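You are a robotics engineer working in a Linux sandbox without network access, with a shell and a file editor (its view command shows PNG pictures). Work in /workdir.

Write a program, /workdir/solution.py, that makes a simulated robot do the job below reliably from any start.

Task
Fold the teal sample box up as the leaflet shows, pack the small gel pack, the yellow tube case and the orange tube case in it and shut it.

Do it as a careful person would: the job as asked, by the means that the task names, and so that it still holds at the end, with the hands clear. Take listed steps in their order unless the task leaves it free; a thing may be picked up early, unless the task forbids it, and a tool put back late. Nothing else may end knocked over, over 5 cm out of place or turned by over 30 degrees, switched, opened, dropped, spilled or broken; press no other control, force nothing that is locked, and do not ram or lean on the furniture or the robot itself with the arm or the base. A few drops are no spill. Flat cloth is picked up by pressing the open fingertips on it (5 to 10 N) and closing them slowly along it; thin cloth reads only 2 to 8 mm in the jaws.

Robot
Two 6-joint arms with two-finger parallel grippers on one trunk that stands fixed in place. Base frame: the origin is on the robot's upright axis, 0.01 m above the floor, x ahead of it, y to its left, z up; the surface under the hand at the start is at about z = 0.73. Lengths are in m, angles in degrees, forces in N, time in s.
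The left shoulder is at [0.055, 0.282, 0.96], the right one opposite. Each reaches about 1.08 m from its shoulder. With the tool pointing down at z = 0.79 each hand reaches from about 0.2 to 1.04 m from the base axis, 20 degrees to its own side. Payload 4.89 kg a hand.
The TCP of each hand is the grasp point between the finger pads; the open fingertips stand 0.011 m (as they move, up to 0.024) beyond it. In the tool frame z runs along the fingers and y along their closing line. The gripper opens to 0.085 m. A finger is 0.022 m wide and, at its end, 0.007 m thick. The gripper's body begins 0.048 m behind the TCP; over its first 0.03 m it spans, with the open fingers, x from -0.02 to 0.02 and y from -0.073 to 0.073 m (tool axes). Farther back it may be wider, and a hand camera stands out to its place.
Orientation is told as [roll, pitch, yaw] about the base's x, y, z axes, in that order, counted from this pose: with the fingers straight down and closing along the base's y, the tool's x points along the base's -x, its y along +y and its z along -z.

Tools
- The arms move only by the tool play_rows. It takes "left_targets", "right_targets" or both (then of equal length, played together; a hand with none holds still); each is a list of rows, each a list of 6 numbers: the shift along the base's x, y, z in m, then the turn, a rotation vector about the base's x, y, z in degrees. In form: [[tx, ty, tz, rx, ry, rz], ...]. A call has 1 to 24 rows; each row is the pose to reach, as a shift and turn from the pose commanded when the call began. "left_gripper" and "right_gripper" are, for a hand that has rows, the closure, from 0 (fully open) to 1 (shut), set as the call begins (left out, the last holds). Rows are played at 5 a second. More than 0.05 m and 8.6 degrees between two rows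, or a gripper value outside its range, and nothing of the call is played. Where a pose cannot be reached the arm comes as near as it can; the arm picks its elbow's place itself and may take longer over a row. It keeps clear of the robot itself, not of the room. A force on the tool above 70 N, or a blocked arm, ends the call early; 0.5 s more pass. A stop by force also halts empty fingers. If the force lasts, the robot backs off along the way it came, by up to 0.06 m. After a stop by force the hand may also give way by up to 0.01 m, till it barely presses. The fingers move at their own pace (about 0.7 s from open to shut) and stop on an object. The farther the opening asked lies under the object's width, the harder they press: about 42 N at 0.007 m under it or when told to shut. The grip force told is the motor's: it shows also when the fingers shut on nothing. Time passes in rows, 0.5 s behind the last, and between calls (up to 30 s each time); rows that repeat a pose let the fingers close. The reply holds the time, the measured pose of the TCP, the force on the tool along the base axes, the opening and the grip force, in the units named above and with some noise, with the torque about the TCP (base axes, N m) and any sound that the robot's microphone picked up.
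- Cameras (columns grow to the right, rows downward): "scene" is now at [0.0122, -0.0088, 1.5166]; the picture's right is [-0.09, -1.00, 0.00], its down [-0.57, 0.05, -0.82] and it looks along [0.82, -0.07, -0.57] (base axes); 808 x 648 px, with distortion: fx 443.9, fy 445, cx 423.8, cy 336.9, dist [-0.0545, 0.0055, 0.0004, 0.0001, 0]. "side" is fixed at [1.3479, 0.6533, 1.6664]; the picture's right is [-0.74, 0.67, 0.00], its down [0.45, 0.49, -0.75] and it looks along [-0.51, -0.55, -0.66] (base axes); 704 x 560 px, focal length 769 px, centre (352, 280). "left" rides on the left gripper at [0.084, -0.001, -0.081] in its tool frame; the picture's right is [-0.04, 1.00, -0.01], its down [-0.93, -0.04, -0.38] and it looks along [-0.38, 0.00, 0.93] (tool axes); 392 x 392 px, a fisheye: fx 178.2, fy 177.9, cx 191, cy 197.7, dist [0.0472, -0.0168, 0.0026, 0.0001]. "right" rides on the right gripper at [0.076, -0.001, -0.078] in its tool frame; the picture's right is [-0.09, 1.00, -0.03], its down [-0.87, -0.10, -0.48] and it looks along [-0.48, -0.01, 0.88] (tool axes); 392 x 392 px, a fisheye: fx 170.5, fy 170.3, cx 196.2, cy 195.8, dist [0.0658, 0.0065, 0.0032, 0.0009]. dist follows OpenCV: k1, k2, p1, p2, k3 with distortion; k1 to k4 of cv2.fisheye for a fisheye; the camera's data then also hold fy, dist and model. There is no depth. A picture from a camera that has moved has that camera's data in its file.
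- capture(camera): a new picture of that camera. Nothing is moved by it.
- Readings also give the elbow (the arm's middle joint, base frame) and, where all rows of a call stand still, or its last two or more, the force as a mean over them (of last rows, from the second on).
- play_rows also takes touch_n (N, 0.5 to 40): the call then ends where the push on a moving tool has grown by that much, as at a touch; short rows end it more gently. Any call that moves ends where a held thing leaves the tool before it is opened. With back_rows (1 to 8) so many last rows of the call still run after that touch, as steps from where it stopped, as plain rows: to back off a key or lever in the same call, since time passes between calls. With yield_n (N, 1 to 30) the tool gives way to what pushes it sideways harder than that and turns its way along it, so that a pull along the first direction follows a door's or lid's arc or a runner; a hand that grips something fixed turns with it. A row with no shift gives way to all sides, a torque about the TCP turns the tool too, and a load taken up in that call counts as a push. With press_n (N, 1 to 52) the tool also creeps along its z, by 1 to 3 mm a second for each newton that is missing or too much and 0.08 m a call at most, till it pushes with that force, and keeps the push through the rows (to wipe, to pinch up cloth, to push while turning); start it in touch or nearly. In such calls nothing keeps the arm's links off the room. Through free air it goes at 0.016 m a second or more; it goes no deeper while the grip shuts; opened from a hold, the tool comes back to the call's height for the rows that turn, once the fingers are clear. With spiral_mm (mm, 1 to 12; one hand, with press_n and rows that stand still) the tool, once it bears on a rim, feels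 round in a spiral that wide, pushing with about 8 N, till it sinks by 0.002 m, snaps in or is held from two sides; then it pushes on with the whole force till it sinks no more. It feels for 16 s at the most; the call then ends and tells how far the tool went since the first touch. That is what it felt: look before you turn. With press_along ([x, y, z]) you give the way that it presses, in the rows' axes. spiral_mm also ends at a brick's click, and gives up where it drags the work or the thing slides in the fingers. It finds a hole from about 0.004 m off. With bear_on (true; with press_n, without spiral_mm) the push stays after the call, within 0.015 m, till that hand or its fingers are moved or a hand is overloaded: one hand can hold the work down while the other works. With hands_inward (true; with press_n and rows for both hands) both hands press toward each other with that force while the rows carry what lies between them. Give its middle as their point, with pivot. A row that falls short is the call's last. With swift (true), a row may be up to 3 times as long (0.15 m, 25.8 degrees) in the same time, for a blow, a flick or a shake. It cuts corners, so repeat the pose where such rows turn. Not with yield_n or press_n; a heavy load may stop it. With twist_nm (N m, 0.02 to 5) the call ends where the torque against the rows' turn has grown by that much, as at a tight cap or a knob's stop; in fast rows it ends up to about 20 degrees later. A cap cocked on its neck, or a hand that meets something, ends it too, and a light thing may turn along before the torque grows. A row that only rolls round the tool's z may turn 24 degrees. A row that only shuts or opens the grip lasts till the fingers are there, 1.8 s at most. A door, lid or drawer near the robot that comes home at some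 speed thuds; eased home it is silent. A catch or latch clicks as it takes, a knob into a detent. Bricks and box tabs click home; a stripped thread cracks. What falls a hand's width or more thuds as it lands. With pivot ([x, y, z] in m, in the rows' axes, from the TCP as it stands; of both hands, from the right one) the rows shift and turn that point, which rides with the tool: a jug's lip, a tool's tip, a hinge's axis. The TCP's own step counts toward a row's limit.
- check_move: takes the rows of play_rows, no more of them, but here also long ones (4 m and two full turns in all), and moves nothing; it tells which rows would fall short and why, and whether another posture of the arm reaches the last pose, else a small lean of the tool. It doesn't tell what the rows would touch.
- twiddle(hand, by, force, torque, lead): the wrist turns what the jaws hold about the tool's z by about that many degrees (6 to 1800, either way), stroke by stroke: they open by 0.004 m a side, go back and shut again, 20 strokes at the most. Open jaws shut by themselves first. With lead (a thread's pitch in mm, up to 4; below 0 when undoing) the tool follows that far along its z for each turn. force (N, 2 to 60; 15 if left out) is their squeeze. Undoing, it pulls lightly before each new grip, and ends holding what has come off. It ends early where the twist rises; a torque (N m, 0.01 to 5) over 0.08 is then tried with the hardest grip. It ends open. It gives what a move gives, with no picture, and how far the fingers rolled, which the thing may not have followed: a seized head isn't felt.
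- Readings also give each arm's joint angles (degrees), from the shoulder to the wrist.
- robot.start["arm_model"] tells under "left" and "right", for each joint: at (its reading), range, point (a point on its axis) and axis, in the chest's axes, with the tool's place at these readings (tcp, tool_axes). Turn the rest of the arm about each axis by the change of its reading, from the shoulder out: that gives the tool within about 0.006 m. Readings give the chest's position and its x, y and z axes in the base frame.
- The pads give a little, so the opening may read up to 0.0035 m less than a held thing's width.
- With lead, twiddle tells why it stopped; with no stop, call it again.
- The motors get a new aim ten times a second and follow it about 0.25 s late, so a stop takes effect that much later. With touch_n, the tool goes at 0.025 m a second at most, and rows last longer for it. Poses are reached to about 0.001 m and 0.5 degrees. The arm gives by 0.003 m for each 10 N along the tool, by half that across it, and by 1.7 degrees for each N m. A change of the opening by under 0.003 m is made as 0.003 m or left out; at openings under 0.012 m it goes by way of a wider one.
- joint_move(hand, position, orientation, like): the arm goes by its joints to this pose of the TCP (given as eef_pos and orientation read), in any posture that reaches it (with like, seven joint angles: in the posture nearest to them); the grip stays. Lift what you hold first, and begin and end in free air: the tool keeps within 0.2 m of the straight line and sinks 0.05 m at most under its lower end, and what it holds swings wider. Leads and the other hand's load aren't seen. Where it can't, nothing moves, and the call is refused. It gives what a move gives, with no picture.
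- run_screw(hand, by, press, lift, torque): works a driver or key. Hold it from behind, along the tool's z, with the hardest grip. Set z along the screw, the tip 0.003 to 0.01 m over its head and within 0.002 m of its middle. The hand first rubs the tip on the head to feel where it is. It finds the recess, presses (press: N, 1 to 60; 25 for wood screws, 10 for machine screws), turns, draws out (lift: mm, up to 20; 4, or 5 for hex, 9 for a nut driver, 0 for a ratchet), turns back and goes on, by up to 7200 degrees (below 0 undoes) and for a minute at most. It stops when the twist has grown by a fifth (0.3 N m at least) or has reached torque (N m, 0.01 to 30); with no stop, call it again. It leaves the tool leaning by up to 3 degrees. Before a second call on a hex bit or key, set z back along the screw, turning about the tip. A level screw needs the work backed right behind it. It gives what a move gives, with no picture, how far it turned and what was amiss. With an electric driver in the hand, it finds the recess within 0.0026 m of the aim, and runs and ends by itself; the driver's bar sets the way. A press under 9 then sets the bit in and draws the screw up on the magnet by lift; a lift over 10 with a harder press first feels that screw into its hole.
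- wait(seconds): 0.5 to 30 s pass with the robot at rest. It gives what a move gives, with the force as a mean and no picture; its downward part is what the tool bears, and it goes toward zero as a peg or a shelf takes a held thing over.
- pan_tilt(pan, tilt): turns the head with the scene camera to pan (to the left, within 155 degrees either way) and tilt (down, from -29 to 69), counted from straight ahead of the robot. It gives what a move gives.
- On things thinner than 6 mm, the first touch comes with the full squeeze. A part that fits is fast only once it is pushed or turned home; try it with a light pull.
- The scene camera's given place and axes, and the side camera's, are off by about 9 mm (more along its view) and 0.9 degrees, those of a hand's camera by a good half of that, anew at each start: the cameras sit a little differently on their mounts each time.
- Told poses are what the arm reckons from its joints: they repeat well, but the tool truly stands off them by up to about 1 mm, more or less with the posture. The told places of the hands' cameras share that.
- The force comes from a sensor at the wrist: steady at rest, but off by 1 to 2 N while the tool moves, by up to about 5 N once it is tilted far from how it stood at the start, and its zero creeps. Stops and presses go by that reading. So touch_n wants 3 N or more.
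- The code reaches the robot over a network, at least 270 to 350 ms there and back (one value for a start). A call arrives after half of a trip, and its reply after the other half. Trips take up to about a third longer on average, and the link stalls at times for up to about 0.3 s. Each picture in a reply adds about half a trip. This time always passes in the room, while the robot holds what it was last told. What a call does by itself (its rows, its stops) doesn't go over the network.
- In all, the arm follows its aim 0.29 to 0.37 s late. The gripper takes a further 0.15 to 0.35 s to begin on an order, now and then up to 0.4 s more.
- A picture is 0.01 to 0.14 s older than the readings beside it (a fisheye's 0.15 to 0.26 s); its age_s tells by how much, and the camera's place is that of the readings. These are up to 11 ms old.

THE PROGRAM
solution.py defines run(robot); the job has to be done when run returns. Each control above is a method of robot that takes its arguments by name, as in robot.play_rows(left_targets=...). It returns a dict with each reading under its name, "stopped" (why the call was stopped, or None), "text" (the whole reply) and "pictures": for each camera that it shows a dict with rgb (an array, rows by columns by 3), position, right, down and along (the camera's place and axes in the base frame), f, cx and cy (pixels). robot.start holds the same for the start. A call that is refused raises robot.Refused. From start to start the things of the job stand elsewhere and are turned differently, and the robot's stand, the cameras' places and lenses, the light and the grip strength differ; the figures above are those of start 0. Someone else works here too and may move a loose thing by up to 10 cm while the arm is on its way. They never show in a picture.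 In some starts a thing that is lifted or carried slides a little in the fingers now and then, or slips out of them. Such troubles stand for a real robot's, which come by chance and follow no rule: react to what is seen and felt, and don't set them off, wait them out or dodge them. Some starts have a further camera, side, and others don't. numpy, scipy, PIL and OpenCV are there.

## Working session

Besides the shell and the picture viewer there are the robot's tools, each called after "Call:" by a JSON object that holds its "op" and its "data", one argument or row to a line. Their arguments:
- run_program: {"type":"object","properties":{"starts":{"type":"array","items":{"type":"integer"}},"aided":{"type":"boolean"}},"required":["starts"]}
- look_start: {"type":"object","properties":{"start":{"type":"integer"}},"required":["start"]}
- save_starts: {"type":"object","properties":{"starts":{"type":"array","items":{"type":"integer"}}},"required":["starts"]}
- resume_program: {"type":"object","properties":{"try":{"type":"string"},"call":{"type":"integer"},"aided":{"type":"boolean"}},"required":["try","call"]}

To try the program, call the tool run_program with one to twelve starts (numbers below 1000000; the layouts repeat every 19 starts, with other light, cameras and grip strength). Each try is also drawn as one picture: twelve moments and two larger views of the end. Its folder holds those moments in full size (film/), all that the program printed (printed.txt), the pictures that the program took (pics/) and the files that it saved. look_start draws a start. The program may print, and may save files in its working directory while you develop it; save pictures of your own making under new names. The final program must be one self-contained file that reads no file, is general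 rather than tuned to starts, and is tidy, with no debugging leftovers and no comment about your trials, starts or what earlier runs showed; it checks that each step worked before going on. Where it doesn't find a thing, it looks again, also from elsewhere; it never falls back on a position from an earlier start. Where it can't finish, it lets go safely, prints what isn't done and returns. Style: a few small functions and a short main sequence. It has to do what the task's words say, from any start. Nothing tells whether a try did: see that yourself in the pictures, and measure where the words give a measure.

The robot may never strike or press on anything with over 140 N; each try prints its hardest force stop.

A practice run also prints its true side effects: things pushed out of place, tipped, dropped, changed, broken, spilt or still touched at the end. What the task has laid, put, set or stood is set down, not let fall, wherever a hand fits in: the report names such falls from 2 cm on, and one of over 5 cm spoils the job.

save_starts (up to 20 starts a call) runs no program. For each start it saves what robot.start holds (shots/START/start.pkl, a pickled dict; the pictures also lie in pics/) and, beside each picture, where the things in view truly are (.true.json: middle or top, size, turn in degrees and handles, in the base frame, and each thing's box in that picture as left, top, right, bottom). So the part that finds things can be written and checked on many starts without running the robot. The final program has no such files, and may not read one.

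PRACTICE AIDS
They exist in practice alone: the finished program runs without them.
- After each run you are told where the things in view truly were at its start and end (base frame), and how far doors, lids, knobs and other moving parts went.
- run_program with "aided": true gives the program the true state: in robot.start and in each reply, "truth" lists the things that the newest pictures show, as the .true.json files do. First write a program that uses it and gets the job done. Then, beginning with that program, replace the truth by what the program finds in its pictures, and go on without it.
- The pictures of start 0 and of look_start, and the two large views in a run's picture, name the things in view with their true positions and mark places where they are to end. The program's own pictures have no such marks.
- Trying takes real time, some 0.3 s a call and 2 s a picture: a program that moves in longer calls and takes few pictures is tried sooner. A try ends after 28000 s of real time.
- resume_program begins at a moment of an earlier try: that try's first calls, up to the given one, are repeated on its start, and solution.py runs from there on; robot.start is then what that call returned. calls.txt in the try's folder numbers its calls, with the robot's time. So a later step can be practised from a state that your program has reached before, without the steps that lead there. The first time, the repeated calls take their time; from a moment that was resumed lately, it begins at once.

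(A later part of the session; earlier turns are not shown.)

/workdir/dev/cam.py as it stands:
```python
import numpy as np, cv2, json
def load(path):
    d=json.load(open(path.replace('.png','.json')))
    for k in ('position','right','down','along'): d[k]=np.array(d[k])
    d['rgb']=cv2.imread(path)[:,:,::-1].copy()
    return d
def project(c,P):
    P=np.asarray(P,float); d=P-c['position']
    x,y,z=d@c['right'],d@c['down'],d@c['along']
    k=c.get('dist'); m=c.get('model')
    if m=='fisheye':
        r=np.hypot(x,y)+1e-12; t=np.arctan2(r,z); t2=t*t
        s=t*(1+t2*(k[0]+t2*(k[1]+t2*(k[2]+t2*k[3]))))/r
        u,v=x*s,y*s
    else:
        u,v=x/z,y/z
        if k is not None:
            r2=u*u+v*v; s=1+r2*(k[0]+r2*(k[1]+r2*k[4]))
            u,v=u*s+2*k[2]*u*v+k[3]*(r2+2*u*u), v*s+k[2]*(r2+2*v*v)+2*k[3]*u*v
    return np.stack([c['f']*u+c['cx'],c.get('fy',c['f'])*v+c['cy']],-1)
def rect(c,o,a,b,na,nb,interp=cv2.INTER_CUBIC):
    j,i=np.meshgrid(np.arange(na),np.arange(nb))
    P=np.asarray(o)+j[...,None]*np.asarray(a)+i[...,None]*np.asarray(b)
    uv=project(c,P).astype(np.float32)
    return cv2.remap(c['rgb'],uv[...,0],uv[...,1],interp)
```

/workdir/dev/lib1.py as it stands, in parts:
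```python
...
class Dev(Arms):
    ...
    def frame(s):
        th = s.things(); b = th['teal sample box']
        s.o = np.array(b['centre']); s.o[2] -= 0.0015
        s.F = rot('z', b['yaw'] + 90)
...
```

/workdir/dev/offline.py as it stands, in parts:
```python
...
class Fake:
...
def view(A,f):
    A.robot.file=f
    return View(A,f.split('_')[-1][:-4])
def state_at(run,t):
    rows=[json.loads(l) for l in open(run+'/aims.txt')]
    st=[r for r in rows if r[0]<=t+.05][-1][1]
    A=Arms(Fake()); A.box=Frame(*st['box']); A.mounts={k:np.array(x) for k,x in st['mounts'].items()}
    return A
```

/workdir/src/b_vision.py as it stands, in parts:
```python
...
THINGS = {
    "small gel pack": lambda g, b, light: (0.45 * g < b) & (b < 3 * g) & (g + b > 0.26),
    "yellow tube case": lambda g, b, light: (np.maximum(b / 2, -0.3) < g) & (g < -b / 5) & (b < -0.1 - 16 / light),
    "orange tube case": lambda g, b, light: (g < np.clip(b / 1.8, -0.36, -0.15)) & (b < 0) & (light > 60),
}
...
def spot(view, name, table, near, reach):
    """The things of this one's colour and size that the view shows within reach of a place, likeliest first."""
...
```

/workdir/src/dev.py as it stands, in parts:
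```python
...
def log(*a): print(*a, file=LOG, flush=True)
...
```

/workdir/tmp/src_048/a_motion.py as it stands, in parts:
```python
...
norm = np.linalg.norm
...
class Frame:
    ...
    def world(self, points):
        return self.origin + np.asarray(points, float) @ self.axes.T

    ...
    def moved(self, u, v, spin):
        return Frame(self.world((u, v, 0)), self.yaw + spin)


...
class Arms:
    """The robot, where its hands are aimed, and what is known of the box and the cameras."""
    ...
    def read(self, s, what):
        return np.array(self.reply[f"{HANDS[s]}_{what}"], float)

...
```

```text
truly, at the start (base frame, m): teal sample box middle [0.749, 0.023, 0.744], turned -99.0 degrees; small gel pack middle [0.726, 0.217, 0.752]; teal sample box inside top [0.751, 0.023, 0.745], turned -99.0 degrees; yellow tube case middle [0.674, -0.226, 0.752], turned -22.0 degrees; orange tube case middle [0.757, -0.266, 0.752], turned -101.0 degrees; teal sample box left front ear middle [0.68, 0.149, 0.744], turned to -0.0 degrees (shut 90.0, open 0.0); teal sample box inner wall middle [0.615, 0.043, 0.744], turned to 0.0 degrees (shut 90.0, open 0.0); teal sample box wall top middle [0.64, 0.039, 0.744], turned to -0.0 degrees (shut 90.0, open 0.0); teal sample box front wall middle [0.666, 0.035, 0.744], turned to -0.0 degrees (shut 90.0, open 0.0); teal sample box left side middle [0.766, 0.136, 0.744], turned to 0.0 degrees (shut 90.0, open 0.0); teal sample box right front ear middle [0.647, -0.077, 0.744], turned to -0.0 degrees (shut 90.0, open 0.0); teal sample box left back ear middle [0.849, 0.123, 0.744], turned to 0.0 degrees (shut 90.0, open 0.0); teal sample box right side middle [0.732, -0.09, 0.744], turned to 0.0 degrees (shut 90.0, open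 0.0)
truly, at the end (base frame, m): teal sample box middle [0.682, 0.035, 0.744], turned -99.0 degrees; small gel pack middle [0.694, 0.091, 0.755]; teal sample box inside top [0.684, 0.035, 0.745], turned -99.0 degrees; yellow tube case middle [0.68, -0.021, 0.755], turned -99.0 degrees; orange tube case middle [0.687, 0.033, 0.755], turned -99.0 degrees; teal sample box left front ear middle [0.634, 0.107, 0.766], turned to 89.6 degrees (shut 90.0, open 0.0); teal sample box left side middle [0.696, 0.126, 0.767], turned to 90.2 degrees (shut 90.0, open 0.0); teal sample box left lid wing middle [0.699, 0.119, 0.775], turned to 97.0 degrees (shut 90.0, open 0.0); teal sample box wall top middle [0.624, 0.045, 0.789], turned to 83.7 degrees (shut 90.0, open 0.0); teal sample box front wall middle [0.621, 0.045, 0.767], turned to 89.4 degrees (shut 90.0, open 0.0); teal sample box lid flap middle [0.632, 0.043, 0.775], turned to 88.4 degrees (shut 90.0, open 0.0); teal sample box inner wall middle [0.628, 0.044, 0.768], turned to 95.4 degrees (shut 90.0, open 0.0); teal sample box right side middle [0.668, -0.055, 0.767], turned to 89.6 degrees (shut 90.0, open 0.0)
truly, parts that move: teal sample box left front ear turns from 90 (shut) to 0 (open) degrees: -0 at the start, -34 to 126.2 on the way, 89.6 at the end; teal sample box inner wall turns from 90 (shut) to 0 (open) degrees: 0 at the start, -1.4 to 109.1 on the way, 95.4 at the end; teal sample box wall top turns from 90 (shut) to 0 (open) degrees: -0 at the start, -0 to 98.5 on the way, 83.7 at the end; teal sample box front wall turns from 90 (shut) to 0 (open) degrees: -0 at the start, -0 to 90.6 on the way, 89.4 at the end; teal sample box left side turns from 90 (shut) to 0 (open) degrees: 0 at the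 start, 0 to 148 on the way, 90.2 at the end; teal sample box right front ear turns from 90 (shut) to 0 (open) degrees: -0 at the start, -38.3 to 126.8 on the way, 89.6 at the end; teal sample box left back ear turns from 90 (shut) to 0 (open) degrees: 0 at the start, -34 to 166.2 on the way, 89.4 at the end; teal sample box right side turns from 90 (shut) to 0 (open) degrees: 0 at the start, 0 to 149 on the way, 89.6 at the end

start 34: the program ran to its end; ended at 605 s after 297 calls; force stops 0; side effects: none; picture: runs/052_start34/film.png
truly, at the start (base frame, m): teal sample box middle [0.592, 0.093, 0.747], turned -78.0 degrees; small gel pack middle [0.558, 0.314, 0.755]; teal sample box inside top [0.594, 0.094, 0.749], turned -78.0 degrees; yellow tube case middle [0.74, -0.157, 0.756], turned -3.0 degrees; orange tube case middle [0.627, -0.159, 0.756], turned -73.0 degrees; teal sample box right front ear middle [0.531, -0.036, 0.747], turned to -0.0 degrees (shut 90.0, open 0.0); teal sample box left side middle [0.568, 0.205, 0.747], turned to 0.0 degrees (shut 90.0, open 0.0); teal sample box right side middle [0.616, -0.018, 0.747], turned to 0.0 degrees (shut 90.0, open 0.0); teal sample box left front ear middle [0.484, 0.187, 0.747], turned to -0.0 degrees (shut 90.0, open 0.0); teal sample box left back ear middle [0.65, 0.222, 0.747], turned to 0.0 degrees (shut 90.0, open 0.0); teal sample box right back ear middle [0.697, -0.001, 0.747], turned to 0.0 degrees (shut 90.0, open 0.0); teal sample box wall top middle [0.484, 0.07, 0.747], turned to -0.0 degrees (shut 90.0, open 0.0); teal sample box front wall middle [0.51, 0.076, 0.747], turned to -0.0 degrees (shut 90.0, open 0.0); teal sample box inner wall middle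 [0.459, 0.065, 0.747], turned to 0.0 degrees (shut 90.0, open 0.0); teal sample box left lid wing middle [0.733, 0.229, 0.747], turned to 0.0 degrees (shut 90.0, open 0.0); teal sample box back wall middle [0.674, 0.111, 0.747], turned to -0.0 degrees (shut 90.0, open 0.0)
truly, at the end (base frame, m): teal sample box middle [0.526, 0.078, 0.747], turned -78.0 degrees; small gel pack middle [0.521, 0.131, 0.758]; teal sample box inside top [0.528, 0.079, 0.749], turned -78.0 degrees; yellow tube case middle [0.542, 0.024, 0.759], turned -78.0 degrees; orange tube case middle [0.531, 0.075, 0.759], turned -78.0 degrees; teal sample box left side middle [0.507, 0.168, 0.77], turned to 89.9 degrees (shut 90.0, open 0.0); teal sample box left lid wing middle [0.513, 0.162, 0.776], turned to 96.7 degrees (shut 90.0, open 0.0); teal sample box left back ear middle [0.569, 0.155, 0.77], turned to 89.4 degrees (shut 90.0, open 0.0); teal sample box left front ear middle [0.456, 0.127, 0.77], turned to 89.6 degrees (shut 90.0, open 0.0); teal sample box lid middle [0.533, 0.08, 0.792], turned to 92.9 degrees (shut 90.0, open 0.0); teal sample box wall top middle [0.469, 0.066, 0.793], turned to 86.2 degrees (shut 90.0, open 0.0); teal lab t-shirt middle [0.778, 0.548, 0.792], its own corners (two of the hem, then the upper outer ends) [[0.811, 0.648, 0.747], [0.796, 0.616, 0.747], [0.73, 0.641, 0.776], [0.744, 0.641, 0.75]], the middle of its top edge [0.761, 0.488, 0.824], 12% lying open; teal sample box back wall middle [0.588, 0.092, 0.77], turned to 87.2 degrees (shut 90.0, open 0.0); teal sample box lid flap middle [0.477, 0.068, 0.774], turned to 86.6 degrees (shut 90.0, open 0.0); teal sample box inner wall middle [0.473, 0.067, 0.771], turned to 92.9 degrees (shut 90.0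, open 0.0); teal sample box front wall middle [0.466, 0.065, 0.77], turned to 89.3 degrees (shut 90.0, open 0.0)
truly, parts that move: teal sample box right front ear turns from 90 (shut) to 0 (open) degrees: -0 at the start, -39.5 to 124.2 on the way, 89.6 at the end; teal sample box left side turns from 90 (shut) to 0 (open) degrees: 0 at the start, 0 to 151.6 on the way, 89.9 at the end; teal sample box right side turns from 90 (shut) to 0 (open) degrees: 0 at the start, 0 to 149.3 on the way, 90.3 at the end; teal sample box left front ear turns from 90 (shut) to 0 (open) degrees: -0 at the start, -48.6 to 127.8 on the way, 89.6 at the end; teal sample box left back ear turns from 90 (shut) to 0 (open) degrees: 0 at the start, -48.6 to 166 on the way, 89.4 at the end; teal sample box right back ear turns from 90 (shut) to 0 (open) degrees: 0 at the start, -39.4 to 165.8 on the way, 89.4 at the end; teal sample box wall top turns from 90 (shut) to 0 (open) degrees: -0 at the start, -0 to 98.5 on the way, 86.2 at the end; teal sample box front wall turns from 90 (shut) to 0 (open) degrees: -0 at the start, -0 to 90.6 on the way, 89.3 at the end
```

```bash
cd /workdir && grep -n -B1 -A1 'spot' runs/052_start22/log.txt | head -80; ls runs/052_start22/pics | grep -v json | tail -16
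```

```text
9- 35.6 park L(-99 363 226) F(-0.0 -0.2 -0.4) R(-168 -433 226) F(0.1 -0.0 0.5) box(0 -1 2) y0 t0 
10:      spot scene sma (21 169) y-5 65x43.8 ERR (-5.1 -0.6 9.6)
11- 37.6 park L(-99 363 226) F(0.1 -0.2 -0.5) R(-167 -433 226) F(-0.1 -0.1 0.5)  
12:      spot scene sma (19 169) y-5 68x43.8 ERR (-3.6 -0.6 9.6)
13- 41.8 follow L(19 169 95) F(-0.3 0.3 -0.1) w84.8 g0  
14:      spot left sma (21 170) y-3 65x34.6 ERR (-5.4 -2.0 9.6)
15- 43.8 grasp L(21 171 55) F(0.0 0.0 -0.1) w44.9 g0  
--
25- 65.7 park L(-100 363 227) F(0.2 -0.3 -0.3) R(-167 -434 227) F(-0.2 -0.5 0.3)  
26:      spot scene sma (22 200) y-3 65x40.7 ERR (-6.0 -0.6 9.6)
27:      spot scene yel (-48 -281) y85 73x35.5 ERR (-0.2 1.9 9.6) y-1.0 (34 73 19)
28:      spot scene ora (65 -257) y85 74x37.6 ERR (-0.6 0.9 9.6) y1.0 (34 73 19)
29- 72.1 hold/bear L(-1 5 7) F(-2.1 -8.2 43.7)  
--
170-437.2 park L(-35 363 227) F(-0.4 -0.7 -1.2) R(-102 -435 226) F(-0.0 -0.5 0.0)  
171:      spot scene sma (86 199) y-5 68x41.6 ERR (5.3 -0.3 9.6)
172-441.5 follow L(86 199 95) F(-0.1 -0.3 -0.9) w84.8 g0  
173:      spot left sma 
174-445.5 park L(-35 364 227) F(0.1 -0.3 -0.9) R(-102 -434 226) F(0.1 -0.7 -0.2)  
175:      spot left sma (80 196) y-1 81x33.8 ERR (1.4 3.6 9.6)
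176-449.9 follow L(79 196 95) F(-0.2 0.1 -0.8) w85.2 g0  
177:      spot left sma 
178-454.1 park L(-35 363 227) F(-0.2 -0.6 -0.8) R(-102 -434 226) F(0.2 -0.4 0.0)  
179:      spot right sma 
180-456.9 park L(119 280 227) F(-0.2 -0.1 -1.2) R(64 -378 226) F(0.0 -0.7 0.0)  
181:      spot scene sma (88 200) y-4 66x40.7 ERR (-6.9 -1.0 9.6)
182-461.2 follow L(88 201 95) F(-0.3 -0.8 -1.0) w85.2 g0  
183:      spot left sma 
184-465.2 park L(119 279 227) F(-0.4 -0.8 -1.2) R(64 -378 226) F(0.1 -0.3 0.0)  
185:      spot left sma (81 196) y-2 80x30.5 ERR (0.4 3.5 9.6)
186-469.6 follow L(80 197 95) F(0.1 -0.5 -0.7) w85.2 g0  
187:      spot left sma 
188-473.8 park L(119 280 227) F(0.5 -0.5 -1.7) R(63 -378 226) F(0.4 -0.4 0.4)  
189:      spot right sma (177 263) y84 84x20.0 ERR (-73.8 87.8 9.6)
190-476.6 follow L(176 263 95) F(-0.1 -0.4 -1.0) w84.8 g0  
191:      spot left sma 
192-479.2 park L(119 280 227) F(0.2 -0.8 -1.3) R(64 -378 226) F(0.1 -0.5 0.0)  
193-481.7 park L(-84 146 226) F(0.4 -0.5 -1.2) R(-113 -213 226) F(-0.0 -0.3 0.3)  
194:      spot scene sma (86 200) y-3 63x41.8 ERR (-4.7 -0.4 9.6)
195-486.0 follow L(86 200 95) F(-0.5 -0.7 -0.5) w85.2 g0  
196:      spot left sma 
197-489.9 park L(-83 147 227) F(-0.2 -0.7 -1.2) R(-113 -212 226) F(0.1 -0.5 0.2)  
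198:      spot left sma (84 200) y-3 74x42.4 ERR (-2.8 -0.3 9.6)
199-494.1 follow L(84 201 95) F(-0.2 -0.5 -0.8) w85.2 g0  
200:      spot left sma 
201-498.2 park L(-83 147 227) F(-0.2 -0.5 -1.4) R(-113 -212 226) F(0.6 -0.2 0.2)  
202:      spot right sma 
203-501.1 lift_hands L(-84 147 347) F(-0.3 -1.0 -1.6) R(-113 -212 346) F(0.2 -0.3 -0.2)  
251_scene.png
253_left.png
255_left.png
257_left.png
259_right.png
261_scene.png
263_left.png
265_left.png
267_left.png
269_right.png
271_left.png
275_scene.png
277_left.png
279_left.png
281_left.png
283_right.png
```

```bash
cd /workdir; ls runs/052_start22/pics | grep -v json | head -20; cat tmp/t4.py; cat dev/offline.py; python3 - <<'E'
from PIL import Image
import glob
fs=sorted(glob.glob('/workdir/runs/052_start22/pics/*_left.png'))
print([f[-12:] for f in fs])
E
```

```text
000_left.png
000_right.png
000_scene.png
000_side.png
003_scene.png
010_scene.png
012_left.png
013_right.png
016_left.png
017_right.png
020_scene.png
022_scene.png
024_left.png
041_scene.png
042_scene.png
043_scene.png
048_scene.png
049_left.png
050_right.png
071_scene.png
exec(open('/workdir/dev/offline.py').read())
import re
# saved starts: scene camera against the truth
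bad=0
for k in range(38):
    A=Arms(Fake()); f='shots/%d/pics/000_scene.png'%k; v=view(A,f)
    T=json.load(open(f[:-4]+'.true.json')); T=T if isinstance(T,list) else T.get('things',T)
    T={t['name']:t for t in T}; b=1000*np.array(tb[str(k)][:3]); out=[]
    for n in THINGS:
        s=[q for q in spot(v,n,b[2]-1.5,b,480) if abs(q.frame.origin[0]-b[0])<255]
        if n not in T: out+=['%s hidden(%d)'%(n[:3],len(s))]; continue
        e=[norm(q.frame.origin[:2]-1000*np.array(T[n]['centre'][:2])) for q in s]
        if not s or e[0]>45 or len(s)>1: out+=['%s %s'%(n[:3],['%.0f:%.0fx%.0f'%(x,q.length,q.width) for x,q in zip(e,s)])]
    if out: print(k,out)
import pickle, json, glob, sys
sys.path.insert(0,'/workdir/dev')
import cam
exec(''.join(open(f).read() for f in sorted(glob.glob('/workdir/src/[a-z]_*.py'))))
tb=json.load(open('/workdir/dev/truebox.json'))
class Fake:
    start=pickle.load(open('/workdir/shots/0/start.pkl','rb'))
    def capture(s,camera): return {'pictures':{camera:cam.load(s.file)}}
def view(A,f):
    A.robot.file=f
    return View(A,f.split('_')[-1][:-4])
def state_at(run,t):
    rows=[json.loads(l) for l in open(run+'/aims.txt')]
    st=[r for r in rows if r[0]<=t+.05][-1][1]
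    A=Arms(Fake()); A.box=Frame(*st['box']); A.mounts={k:np.array(x) for k,x in st['mounts'].items()}
    return A
['000_left.png', '012_left.png', '016_left.png', '024_left.png', '049_left.png', '072_left.png', '091_left.png', '103_left.png', '117_left.png', '128_left.png', '139_left.png', '182_left.png', '194_left.png', '253_left.png', '255_left.png', '257_left.png', '263_left.png', '265_left.png', '267_left.png', '271_left.png', '277_left.png', '279_left.png', '281_left.png']
```

```bash
cd /workdir && cat > tmp/t8.py <<'E'
exec(open('/workdir/dev/offline.py').read())
from PIL import Image
run='runs/052_start22'; out=[]
for f,t in (('024_left',41.8),('253_left',441.5),('257_left',449.9)):
    A=state_at(run,t); v=view(A,'%s/pics/%s.png'%(run,f))
    rgb=np.asarray(v.data['rgb']); m=THINGS['small gel pack'](*v.tint,v.light)
    o=rgb.copy(); o[m]=(255,0,255); out+=[np.vstack([rgb,o])]
Image.fromarray(np.hstack(out)).save('tmp/o.png')
E
python3 tmp/t8.py
```

```text
(no output)
```

View /workdir/tmp/o.png

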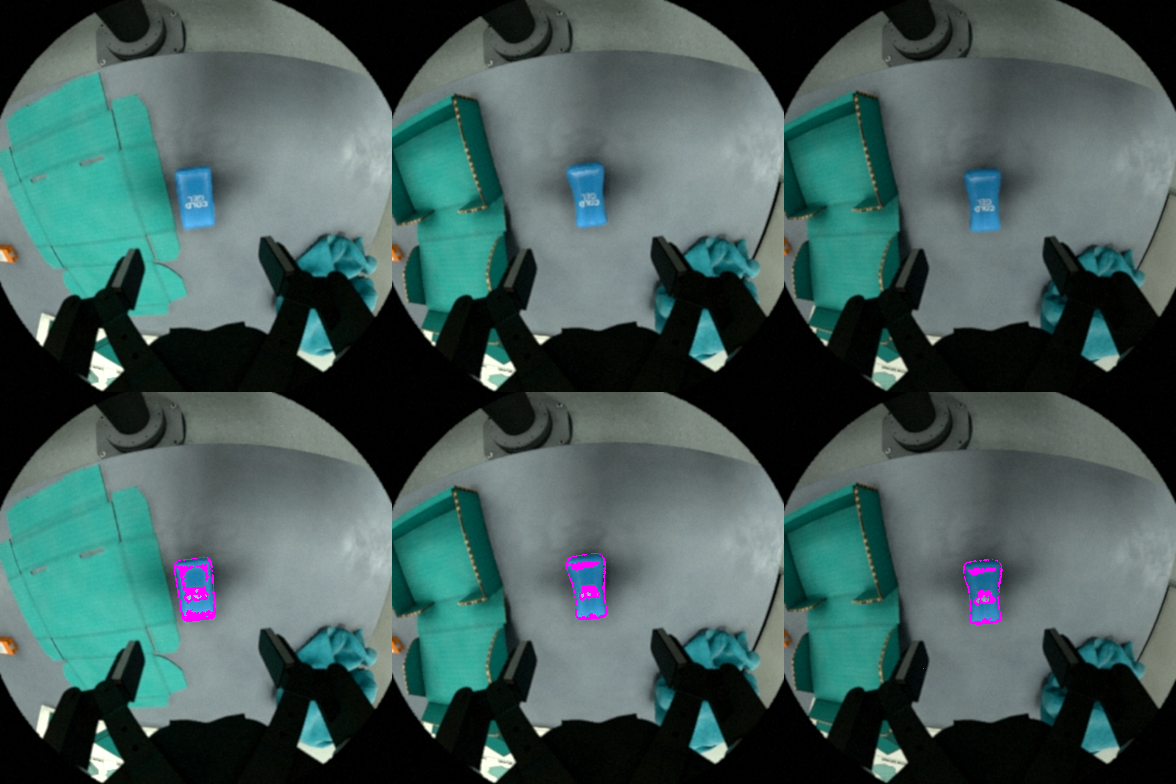

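Call:
{"op": "save_starts", "data": {
  "starts": [1000,1001,1002,1003,1004,1005,1006,1007,1008,1009,1010,1011,1012,1013,1014,1015,1016,1017,1018,1019]
}}

```text
shots/1000: start.pkl, pics/000_scene.true.json, pics/000_right.true.json, pics/000_left.true.json, pics/000_side.true.json
shots/1001: start.pkl, pics/000_scene.true.json, pics/000_right.true.json, pics/000_left.true.json, pics/000_side.true.json
shots/1002: start.pkl, pics/000_scene.true.json, pics/000_right.true.json, pics/000_left.true.json, pics/000_side.true.json
shots/1003: start.pkl, pics/000_scene.true.json, pics/000_right.true.json, pics/000_left.true.json, pics/000_side.true.json
shots/1004: start.pkl, pics/000_scene.true.json, pics/000_right.true.json, pics/000_left.true.json, pics/000_side.true.json
shots/1005: start.pkl, pics/000_scene.true.json, pics/000_right.true.json, pics/000_left.true.json, pics/000_side.true.json
shots/1006: start.pkl, pics/000_scene.true.json, pics/000_right.true.json, pics/000_left.true.json, pics/000_side.true.json
shots/1007: start.pkl, pics/000_scene.true.json, pics/000_right.true.json, pics/000_left.true.json, pics/000_side.true.json
shots/1008: start.pkl, pics/000_scene.true.json, pics/000_right.true.json, pics/000_left.true.json, pics/000_side.true.json
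shots/1009: start.pkl, pics/000_scene.true.json, pics/000_right.true.json, pics/000_left.true.json, pics/000_side.true.json
shots/1010: start.pkl, pics/000_scene.true.json, pics/000_right.true.json, pics/000_left.true.json, pics/000_side.true.json
shots/1011: start.pkl, pics/000_scene.true.json, pics/000_right.true.json, pics/000_left.true.json, pics/000_side.true.json
shots/1012: start.pkl, pics/000_scene.true.json, pics/000_right.true.json, pics/000_left.true.json, pics/000_side.true.json
shots/1013: start.pkl, pics/000_scene.true.json, pics/000_right.true.json, pics/000_left.true.json, pics/000_side.true.json
shots/1014: start.pkl, pics/000_scene.true.json, pics/000_right.true.json, pics/000_left.true.json, pics/000_side.true.json
shots/1015: start.pkl, pics/000_scene.true.json, pics/000_right.true.json, pics/000_left.true.json, pics/000_side.true.json
shots/1016: start.pkl, pics/000_scene.true.json, pics/000_right.true.json, pics/000_left.true.json, pics/000_side.true.json
shots/1017: start.pkl, pics/000_scene.true.json, pics/000_right.true.json, pics/000_left.true.json, pics/000_side.true.json
shots/1018: start.pkl, pics/000_scene.true.json, pics/000_right.true.json, pics/000_left.true.json, pics/000_side.true.json
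shots/1019: start.pkl, pics/000_scene.true.json, pics/000_right.true.json, pics/000_left.true.json, pics/000_side.true.json
```

```bash
cd /workdir; ls shots/0/pics; python3 -c "
import json
T=json.load(open('shots/0/pics/000_left.true.json')); T=T if isinstance(T,list) else T.get('things',T)
for t in T: 
    if 'sample box ' not in t['name']: print(str(t)[:330])
"; ls runs/052_start22/pics | head -12 | tr '\n' ' '
```

```text
000_left.json
000_left.png
000_left.true.json
000_right.json
000_right.png
000_right.true.json
000_scene.json
000_scene.png
000_scene.true.json
000_side.json
000_side.png
000_side.true.json
{'name': 'teal sample box', 'centre': [0.756, 0.013, 0.732], 'size': [0.183, 0.123, 0.003], 'yaw': -100.0, 'tilt': 0, 'foot_top_z': [0.73, 0.733], 'box': [54, 170, 123, 232]}
{'name': 'small gel pack', 'centre': [0.74, 0.238, 0.739], 'corners': [[0.779, 0.216, 0.739], [0.78, 0.259, 0.739], [0.7, 0.26, 0.731], [0.699, 0.217, 0.731]], 'top_z': 0.748, 'box': [168, 175, 191, 214]}
{'name': 'yellow tube case', 'centre': [0.891, -0.203, 0.741], 'size': [0.037, 0.08, 0.021], 'yaw': -7.0, 'tilt': 0, 'foot_top_z': [0.73, 0.751], 'box': [30, 235, 55, 254]}
{'name': 'orange tube case', 'centre': [0.666, -0.204, 0.741], 'size': [0.037, 0.08, 0.021], 'yaw': -158.0, 'tilt': 0, 'foot_top_z': [0.73, 0.751], 'box': [8, 160, 31, 187]}
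{'name': 'teal lab t-shirt', 'centre': [0.96, 0.484, 0.776], 'corners': [[1.062, 0.579, 0.745], [0.866, 0.566, 0.735], [0.842, 0.44, 0.739], [1.045, 0.396, 0.799]], 'top_z': 0.871, 'own_corners': [[1.002, 0.582, 0.732], [0.984, 0.551, 0.732], [0.921, 0.582, 0.761], [0.934, 0.58, 0.734]], 'lies_open': 0.12, 'neck': [0.938, 0.426,
000_left.json 000_left.png 000_right.json 000_right.png 000_scene.json 000_scene.png 000_side.json 000_side.png 003_scene.json 003_scene.png 010_scene.json 010_scene.png 
```

```bash
cd /workdir && cat > tmp/t9.py <<'E'
exec(open('/workdir/dev/offline.py').read())
rows={}
for f in sorted(glob.glob('shots/*/pics/000_*.png')):
    if 'side' in f: continue
    A=Arms(Fake()); v=view(A,f)
    T=json.load(open(f[:-4]+'.true.json')); T=T if isinstance(T,list) else T.get('things',T)
    T={t['name']:t for t in T}
    for n in ('small gel pack','teal sample box','teal lab t-shirt'):
        if n not in T: continue
        l,t,r,b=T[n]['box']; g,bb,li=v.tint[0][t:b,l:r].ravel(),v.tint[1][t:b,l:r].ravel(),v.light[t:b,l:r].ravel()
        if len(g)<100: continue
        sat=g+bb; k=(sat>0.75*np.percentile(sat,95))&(sat>0.15)&(li>45)
        if k.sum()<40: continue
        ratio=bb[k]/g[k]
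        rows.setdefault((n,f.split('_')[-1][:-4]=='scene'),[]).append((np.median(g[k]),np.median(bb[k]),*np.percentile(ratio,(10,50,90)),np.median(li[k]),f[6:].replace('/pics/000','')))
for k,r in sorted(rows.items()):
    a=np.array([x[:6] for x in r]); print(k,len(r))
    for q in (0,5,50,95,100): print('   ',q,np.round(np.percentile(a,q,axis=0),2))
    r.sort(key=lambda x:x[3])
    for x in (r[:6] if 'gel' in k[0] else r[-6:]): print('      ',np.round(x[:6],2),x[6])
E
python3 -W ignore -c "
import numpy as np; np.set_printoptions(suppress=True)
exec(open('tmp/t9.py').read())"
```

```text
('small gel pack', False) 107
    0 [ 0.13  0.15 -0.08  0.36  0.48 95.  ]
    5 [  0.16   0.18   0.1    0.51   0.62 110.  ]
    50 [  0.36   0.28   0.72   0.81   0.91 170.  ]
    95 [  0.62   0.37   1.02   1.19   1.31 218.  ]
    100 [  0.87   0.45   1.17   1.48   1.65 236.5 ]
       [  0.78   0.25  -0.08   0.36   0.5  103.  ] 1012_right.png
       [  0.87   0.35   0.36   0.41   0.48 121.  ] 1003_right.png
       [  0.69   0.33   0.42   0.48   0.58 106.  ] 27_right.png
       [  0.65   0.29  -0.05   0.48   0.71 162.  ] 6_right.png
       [  0.54   0.27   0.47   0.5    0.57 166.  ] 1006_right.png
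       [  0.6    0.29   0.45   0.51   0.62 128.  ] 31_right.png
('small gel pack', True) 58
    0 [  0.27   0.27   0.35   0.41   0.53 101.  ]
    5 [  0.33   0.28   0.43   0.51   0.58 108.  ]
    50 [  0.49   0.33   0.55   0.69   0.78 148.25]
    95 [  0.65   0.4    0.78   0.96   1.07 209.65]
    100 [  0.67   0.44   0.93   1.13   1.29 222.  ]
       [  0.67   0.29   0.35   0.41   0.53 124.  ] 11_scene.png
       [  0.58   0.28   0.4    0.47   0.6  108.  ] 0_scene.png
       [  0.62   0.33   0.44   0.51   0.6  108.  ] 1014_scene.png
       [  0.6    0.31   0.41   0.51   0.54 205.  ] 22_scene.png
       [  0.59   0.32   0.45   0.54   0.58 165.  ] 35_scene.png
       [  0.52   0.29   0.46   0.55   0.61 157.  ] 1012_scene.png
('teal lab t-shirt', False) 40
    0 [  0.5   -0.02  -0.05  -0.04  -0.03 105.  ]
    5 [  0.52  -0.    -0.03  -0.01   0.02 109.  ]
    50 [  0.64   0.05   0.05   0.07   0.09 147.  ]
    95 [  0.95   0.09   0.12   0.15   0.16 210.3 ]
    100 [  0.97   0.11   0.13   0.15   0.18 236.  ]
       [  0.58   0.07   0.11   0.13   0.14 197.  ] 1019_right.png
       [  0.72   0.09   0.11   0.13   0.16 113.  ] 1018_right.png
       [  0.59   0.08   0.11   0.14   0.16 139.  ] 29_left.png
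       [  0.65   0.1    0.12   0.15   0.16 151.  ] 27_left.png
       [  0.54   0.08   0.13   0.15   0.17 156.  ] 1004_right.png
       [  0.71   0.11   0.13   0.15   0.18 116.  ] 35_right.png
('teal lab t-shirt', True) 21
    0 [ 0.63 -0.   -0.02 -0.    0.01 80.  ]
    5 [ 0.69  0.01 -0.01  0.01  0.04 81.  ]
    50 [ 0.85  0.05  0.05  0.06  0.08 94.  ]
    95 [  1.     0.1    0.12   0.14   0.15 124.  ]
    100 [  1.02   0.14   0.12   0.14   0.16 161.  ]
       [ 0.9   0.09  0.08  0.1   0.12 94.  ] 17_scene.png
       [ 0.86  0.09  0.08  0.1   0.12 89.  ] 1005_scene.png
       [ 0.75  0.08  0.08  0.11  0.13 94.  ] 35_scene.png
       [  0.76   0.1    0.1    0.13   0.15 104.  ] 36_scene.png
       [  0.69   0.09   0.12   0.14   0.15 123.  ] 1001_scene.png
       [ 0.98  0.14  0.12  0.14  0.16 99.  ] 30_scene.png
('teal sample box', False) 116
    0 [  0.37  -0.07  -0.13  -0.11  -0.11 132.  ]
    5 [  0.45  -0.06  -0.1   -0.09  -0.07 166.75]
    50 [  0.57   0.01  -0.     0.01   0.02 229.5 ]
    95 [  0.76   0.05   0.08   0.11   0.12 273.  ]
    100 [  0.86   0.07   0.11   0.12   0.14 275.  ]
       [  0.64   0.07   0.1    0.11   0.12 198.  ] 1018_right.png
       [  0.5    0.06   0.1    0.11   0.12 251.  ] 33_left.png
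       [  0.62   0.07   0.1    0.11   0.12 251.  ] 30_right.png
       [  0.57   0.06   0.1    0.11   0.12 194.  ] 5_right.png
       [  0.55   0.06   0.1    0.11   0.13 205.  ] 1017_right.png
       [  0.57   0.07   0.11   0.12   0.13 181.  ] 5_left.png
('teal sample box', True) 58
    0 [  0.5   -0.06  -0.1   -0.09  -0.08 137.  ]
    5 [  0.53  -0.04  -0.06  -0.05  -0.05 163.5 ]
    50 [  0.63   0.02   0.02   0.03   0.04 210.  ]
    95 [  0.79   0.07   0.12   0.13   0.14 248.15]
    100 [  0.82   0.1    0.14   0.15   0.16 273.  ]
       [  0.59   0.07   0.09   0.11   0.13 191.  ] 5_scene.png
       [  0.57   0.07   0.1    0.12   0.14 184.  ] 1017_scene.png
       [  0.5    0.07   0.12   0.13   0.14 248.  ] 1001_scene.png
       [  0.54   0.07   0.12   0.13   0.14 219.  ] 37_scene.png
       [  0.62   0.09   0.13   0.14   0.15 232.  ] 20_scene.png
       [  0.68   0.1    0.14   0.15   0.16 224.  ] 30_scene.png
```

```bash
cd /workdir && sed -i 's/(0.45 \* g < b) \& (b < 3 \* g)/(0.05 + 0.2 * g < b) \& (b < 3 * g)/' src/b_vision.py && grep -n 'gel pack"' src/b_vision.py && cat > tmp/t4.py <<'E'
exec(open('/workdir/dev/offline.py').read())
# saved starts: all three cameras against the truth
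import os
for k in sorted(map(int,os.listdir('shots'))):
    out=[]; TT={}
    for c in ('side','scene','left','right'):
        f='shots/%d/pics/000_%s.true.json'%(k,c)
        if os.path.exists(f):
            T=json.load(open(f)); T=T if isinstance(T,list) else T.get('things',T); TT[c]={t['name']:t for t in T}
    b=1000*np.array([T['teal sample box'] for T in TT.values() if 'teal sample box' in T][0]['centre'])
    for c in ('scene','left','right'):
        A=Arms(Fake()); v=view(A,'shots/%d/pics/000_%s.png'%(k,c)); T=TT[c]
        for n in THINGS:
            if c!='scene' and (c=='left')!=('gel' in n): continue
            s=[q for q in spot(v,n,b[2]-1.5,b,480) if abs(q.frame.origin[0]-b[0])<255]
            if n not in T:
                if s: out+=['%s %s hidden(%d)'%(c,n[:3],len(s))]
                continue
            e=[norm(q.frame.origin[:2]-1000*np.array(T[n]['centre'][:2])) for q in s]
            if not s or e[0]>45 or len(s)>1: out+=['%s %s %s'%(c,n[:3],['%.0f:%.0fx%.0f'%(x,q.length,q.width) for x,q in zip(e,s)])]
    if out: print(k,*out,sep=' | ')
E
timeout 560 python3 -W ignore tmp/t4.py
```

```text
5:    "small gel pack": lambda g, b, light: (0.05 + 0.2 * g < b) & (b < 3 * g) & (g + b > 0.26),
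1 | left sma []
2 | right yel []
7 | right ora []
8 | left sma []
10 | right yel []
16 | left sma []
20 | right yel []
32 | right yel []
33 | left sma []
37 | left sma []
1001 | left sma []
1002 | left sma []
1004 | scene yel ['4:70x34', '379:84x23']
1016 | right yel []
```

```bash
cd /workdir && head -30 runs/052_start22/calls.txt | cut -c1-120
```

```text
1 1.3 s pan_tilt
2 4.8 s play_rows
3 5.1 s capture
4 10.3 s play_rows
5 14.9 s play_rows
6 16.6 s play_rows
7 19.7 s play_rows
8 20.1 s capture
9 23.7 s play_rows
10 24.0 s capture
11 24.5 s capture
12 29.6 s play_rows
13 29.9 s capture
14 30.4 s capture
15 35.6 s play_rows
16 35.9 s capture
17 37.6 s play_rows
18 37.9 s capture
19 41.8 s play_rows
20 42.2 s capture
21 43.8 s play_rows
22 46.7 s play_rows
23 49.0 s play_rows
24 51.0 s play_rows
25 53.0 s play_rows
26 54.9 s play_rows
27 56.1 s play_rows
28 58.0 s play_rows
29 60.3 s play_rows
30 62.2 s play_rows
```

```bash
cd /workdir && cat > tmp/t8.py <<'E'
exec(open('/workdir/dev/offline.py').read())
from PIL import Image
N={n[:3]:n for n in THINGS}; out=[]
for k,c,n in [(1,'left','sma'),(2,'right','yel'),(7,'right','ora'),(8,'left','sma'),(10,'right','yel'),(16,'left','sma'),(20,'right','yel'),(32,'right','yel'),(33,'left','sma'),(37,'left','sma'),(1001,'left','sma'),(1002,'left','sma'),(1016,'right','yel')]:
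    f='shots/%d/pics/000_%s.png'%(k,c); A=Arms(Fake()); v=view(A,f)
    T=json.load(open(f[:-4]+'.true.json')); T=T if isinstance(T,list) else T.get('things',T); l,t,r,b={t['name']:t for t in T}[N[n]]['box']
    rgb=np.asarray(v.data['rgb']); m=THINGS[N[n]](*v.tint,v.light); o=rgb.copy(); o[m]=(255,0,255)
    x,y=(l+r)//2,(t+b)//2
    out+=[np.vstack([np.asarray(Image.fromarray(i).crop((x-30,y-30,x+30,y+30)).resize((96,96))) for i in (rgb,o)])]
Image.fromarray(np.hstack(out)).save('tmp/o.png')
E
python3 tmp/t8.py
```

```text
(no output)
```

View /workdir/tmp/o.png

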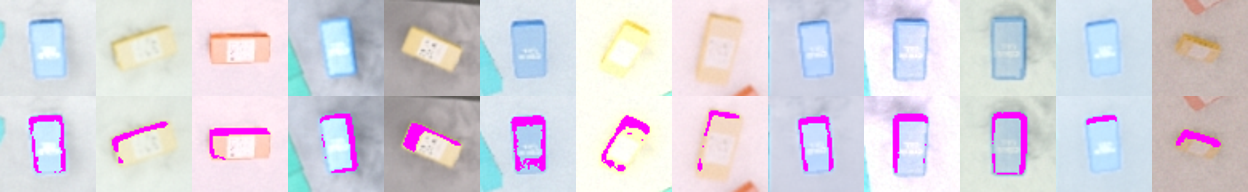

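```bash
cd /workdir && cat > dev/closeups.py <<'E'
"""All spot() calls of logged runs: picture, name, true place."""
exec(open('/workdir/dev/offline.py').read())
import re, os
N={n[:3]:n for n in THINGS}
def cases(pattern):
    for run in sorted(r for p in pattern.split() for r in glob.glob('/workdir/runs/'+p)):
        if not os.path.exists(run+'/log.txt'): continue
        caps=[float(l.split()[1]) for l in open(run+'/calls.txt') if 'capture' in l]
        pics=[f for f in sorted(glob.glob(run+'/pics/*.png')) if '/000_' not in f]
        t=0; who=''; k=0
        for l in open(run+'/log.txt'):
            m=re.match(r' *([\d.]+) (\S+)',l)
            if m: t=float(m[1]); who=m[2]; k=sum(c<=t for c in caps); continue
            w=l.split()
            if w[0]=='fit': k=sum(c<=t for c in caps)+3
            if w[0]=='spot':
                if k<len(pics) and pics[k].endswith(w[1]+'.png'):
                    m=re.search(r'\((\S+) (\S+)\) y(\S+) .*ERR \((\S+) (\S+) ',l); A=state_at(run,t+2 if who.startswith('pack_one') else t)
                    m0=re.search(r'\((\S+) (\S+)\) y(\S+) ',l)
                    true=A.box.moved(*map(float,m.groups()[:3])).world((float(m[4]),float(m[5]),0)) if m else A.box.world((float(m0[1]),float(m0[2]),0)) if m0 else None
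                    yield run,who,pics[k],N[w[2]],A,true
                k+=1
E
cat > tmp/t10.py <<'E'
exec(open('/workdir/dev/closeups.py').read())
G=(0.4,0.5,0.6,0.7,0.85,1,1.4,1.8,2.4); res={}
last={}
for run,who,f,name,A,true in cases('051_* 052_*'):
    if true is None: true=last.get((run,name))
    last[run,name]=true
    if true is None or not (who=='follow' or who.startswith('pack_one')): continue
    v=view(A,f); tint=v.tint; row=[]
    for g in G:
        v.tint=tint*g; s=spot(v,name,A.box.origin[2]+3*(who!='follow'),true,120)
        row+=[(norm(s[0].frame.origin[:2]-true[:2]),s[0].length,s[0].width) if s else (99,0,0)]
    res.setdefault((name,who[:6]),[]).append((f[14:],np.array(row)))
for k,r in sorted(res.items()):
    a=np.array([x[1] for x in r]); print(k,len(r))
    print('   ok ',*['%5d'%((a[:,i,0]<6.5)).sum() for i in range(len(G))])
    print('   dw ',*['%5.1f'%np.median((a[:,i,2]-a[:,5,2])[a[:,i,0]<6.5]) for i in range(len(G))])
    print('   fail at .85/1:',[(x[0],x[1][4:6].round().tolist()) for x in r if x[1][4:6,0].max()>6.5][:6])
E
timeout 570 python3 -W ignore tmp/t10.py
```

```text
('orange tube case', 'follow') 20
   ok      4    10    14    17    17    18    18    18    18
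   dw   -3.1  -2.1  -1.6  -1.3  -0.4   0.0   0.9   1.5   2.1
   fail at .85/1: [('051_start20/pics/291_right.png', [[99, 0, 0], [99, 0, 0]]), ('051_start20/pics/296_right.png', [[99.0, 0.0, 0.0], [99.0, 0.0, 0.0]]), ('051_start20/pics/301_right.png', [[99.0, 0.0, 0.0], [1.0, 77.0, 38.0]])]
('orange tube case', 'pack_o') 18
   ok     10    13    15    18    18    18    18    17     8
   dw   -2.2  -1.1  -0.6  -0.6   0.0   0.0   0.0   0.2   0.5
   fail at .85/1: []
('small gel pack', 'follow') 37
   ok     12    22    28    32    32    32    33    33    34
   dw   -3.3  -2.2  -1.5  -1.2  -0.2   0.0   1.0   1.4   1.7
   fail at .85/1: [('051_start35/pics/024_left.png', [[8.0, 63.0, 45.0], [8.0, 64.0, 45.0]]), ('052_start22/pics/253_left.png', [[10.0, 77.0, 42.0], [10.0, 77.0, 42.0]]), ('052_start31/pics/256_left.png', [[10.0, 82.0, 44.0], [10.0, 82.0, 45.0]]), ('052_start35/pics/024_left.png', [[8.0, 62.0, 44.0], [7.0, 65.0, 45.0]]), ('052_start35/pics/272_left.png', [[10.0, 83.0, 43.0], [10.0, 84.0, 44.0]])]
('small gel pack', 'pack_o') 18
   ok      9    15    18    18    18    18    18    18    18
   dw   -2.9  -2.2  -1.0  -0.4  -0.0   0.0   0.0   0.1   0.2
   fail at .85/1: []
('yellow tube case', 'follow') 20
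   ok      8    11    17    17    19    20    20    18     7
   dw   -2.3  -2.0  -1.4  -1.1  -0.4   0.0   0.6   1.4   2.2
   fail at .85/1: [('051_start32/pics/265_right.png', [[99.0, 0.0, 0.0], [0.0, 77.0, 37.0]])]
('yellow tube case', 'pack_o') 20
   ok     16    18    18    18    18    18    17    13     3
   dw   -0.7  -0.5  -0.0  -0.0   0.0   0.0   0.0   0.0   0.0
   fail at .85/1: [('052_start26/pics/274_right.png', [[9.0, 71.0, 35.0], [9.0, 72.0, 35.0]]), ('052_start27/pics/279_right.png', [[52.0, 75.0, 36.0], [52.0, 75.0, 36.0]])]
```

```bash
cd /workdir && cat > tmp/t8.py <<'E'
exec(open('/workdir/dev/offline.py').read())
from PIL import Image
N={n[:3]:n for n in THINGS}; out=[]
for a in sys.argv[1:]:
    f,n=a.split(':'); A=Arms(Fake()); v=view(A,'runs/'+f.replace('/','/pics/')+'.png')
    rgb=np.asarray(v.data['rgb']); m=THINGS[N[n]](*v.tint,v.light); o=rgb.copy(); o[m]=(255,0,255)
    out+=[np.vstack([i[96:296,96:296] for i in (rgb,o)])]
Image.fromarray(np.hstack(out)).save('tmp/o.png')
E
python3 tmp/t8.py 051_start20/291_right:ora 051_start20/296_right:ora 051_start20/301_right:ora 051_start32/265_right:yel 051_start35/024_left:sma 052_start35/272_left:sma 052_start31/256_left:sma; grep -B3 -A3 'spot right yel' runs/052_start27/log.txt | tail -22; grep 'spot' runs/051_start20/log.txt | tail -14
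```

```text
483.0 grasp R(-23 -221 5) F(0.1 -0.7 0.3) w46.0 g0  
485.2 grasp/grip R(-23 -221 5) F(0.3 -0.5 0.6) w31.2 g0  
--
498.6 release/rise R(-23 -220 95) F(0.5 -0.6 -0.4) w40.0 g0  
501.1 pack_one/grip R(-23 -221 95) F(0.3 -0.1 -0.8) w85.3 g0  
      fit True 26+21/47 0+0/0 17+12/29 moved (-0.8 0.4 0.0) ERR (-1.9 0.4 0.1 0.2)
      spot right yel 
506.0 park L(41 413 214) F(-0.3 0.2 -0.2) R(-183 -356 214) F(0.6 -0.6 -0.5) box(2 0 1) y0 t0 
      spot scene yel (21 -190) y39 77x40.0 ERR (-0.4 0.7 11.1) y0.1 (34 73 21)
509.6 follow R(20 -190 95) F(0.3 -1.0 0.2) w84.8 g0  
      spot right yel (20 -188) y39 76x36.6 ERR (-1.5 -1.0 11.1) y-0.3 (34 73 21)
511.9 grasp R(20 -189 55) F(0.4 -1.0 0.0) w46.8 g0  
514.9 grasp R(20 -189 5) F(1.0 -0.6 0.5) w46.8 g0  
517.1 grasp/grip R(20 -189 5) F(0.7 -0.6 0.3) w33.5 g18  
--
533.5 release/rise R(5 -58 95) F(0.6 -0.8 -0.4) w40.8 g0  
536.3 pack_one/grip R(5 -58 95) F(0.3 -0.9 -0.2) w84.8 g0  
      fit True 26+22/48 0+2/3 26+32/58 moved (0.1 -2.0 0.1) ERR (-0.9 1.9 0.4 0.1)
      spot right yel (7 -58) y-0 75x36.1 ERR (-3.4 -0.6 11.1) y0.3 (34 73 21)
541.7 park L(40 415 214) F(-0.1 -0.5 -0.1) R(-183 -354 214) F(0.5 -1.0 0.0) box(1 -2 1) y0 t0 
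      spot scene ora (127 -250) y51 78x43.3 ERR (-0.3 0.9 11.1) y-1.0 (34 73 21)
545.6 follow R(127 -250 94) F(-0.3 -0.2 -0.1) w85.3 g0  
      spot scene sma (-50 190) y34 79x43.9 (-501 -22) y50 85x45.5 (-150 -624) y10 81x40.8 ERR (-0.3 -0.4 8.8)
      spot left sma (-51 190) y33 78x44.1 ERR (0.5 -0.4 8.8)
      spot left sma (8 54) y-0 77x39.6 ERR (1.6 1.1 9.8)
      spot scene yel (169 -221) y3 81x39.2 ERR (-0.3 -1.5 9.8) y-0.0 (37 79 19)
      spot right yel (169 -220) y4 78x37.6 ERR (-0.0 -0.4 9.8) y-0.7 (37 79 19)
      spot right yel (7 -56) y-1 79x38.2 ERR (2.0 -0.7 9.8) y0.7 (37 79 19)
      spot scene ora (300 -148) y-69 81x40.5 ERR (-0.1 -2.4 9.8) y-2.8 (37 79 19)
      spot right ora 
      spot left ora 
      spot right ora (292 -157) y-53 77x30.0 ERR (1.6 -14.0 9.8) y-19.1 (37 79 19)
      spot right ora 
      spot scene ora (302 -148) y-72 81x40.9 ERR (0.3 -1.0 9.8) y0.3 (37 79 19)
      spot right ora (304 -148) y-73 79x38.2 ERR (1.0 1.0 9.8) y1.0 (37 79 19)
      spot right ora (7 -3) y1 74x37.5 ERR (0.7 0.2 9.8) y-0.7 (37 79 19)
```

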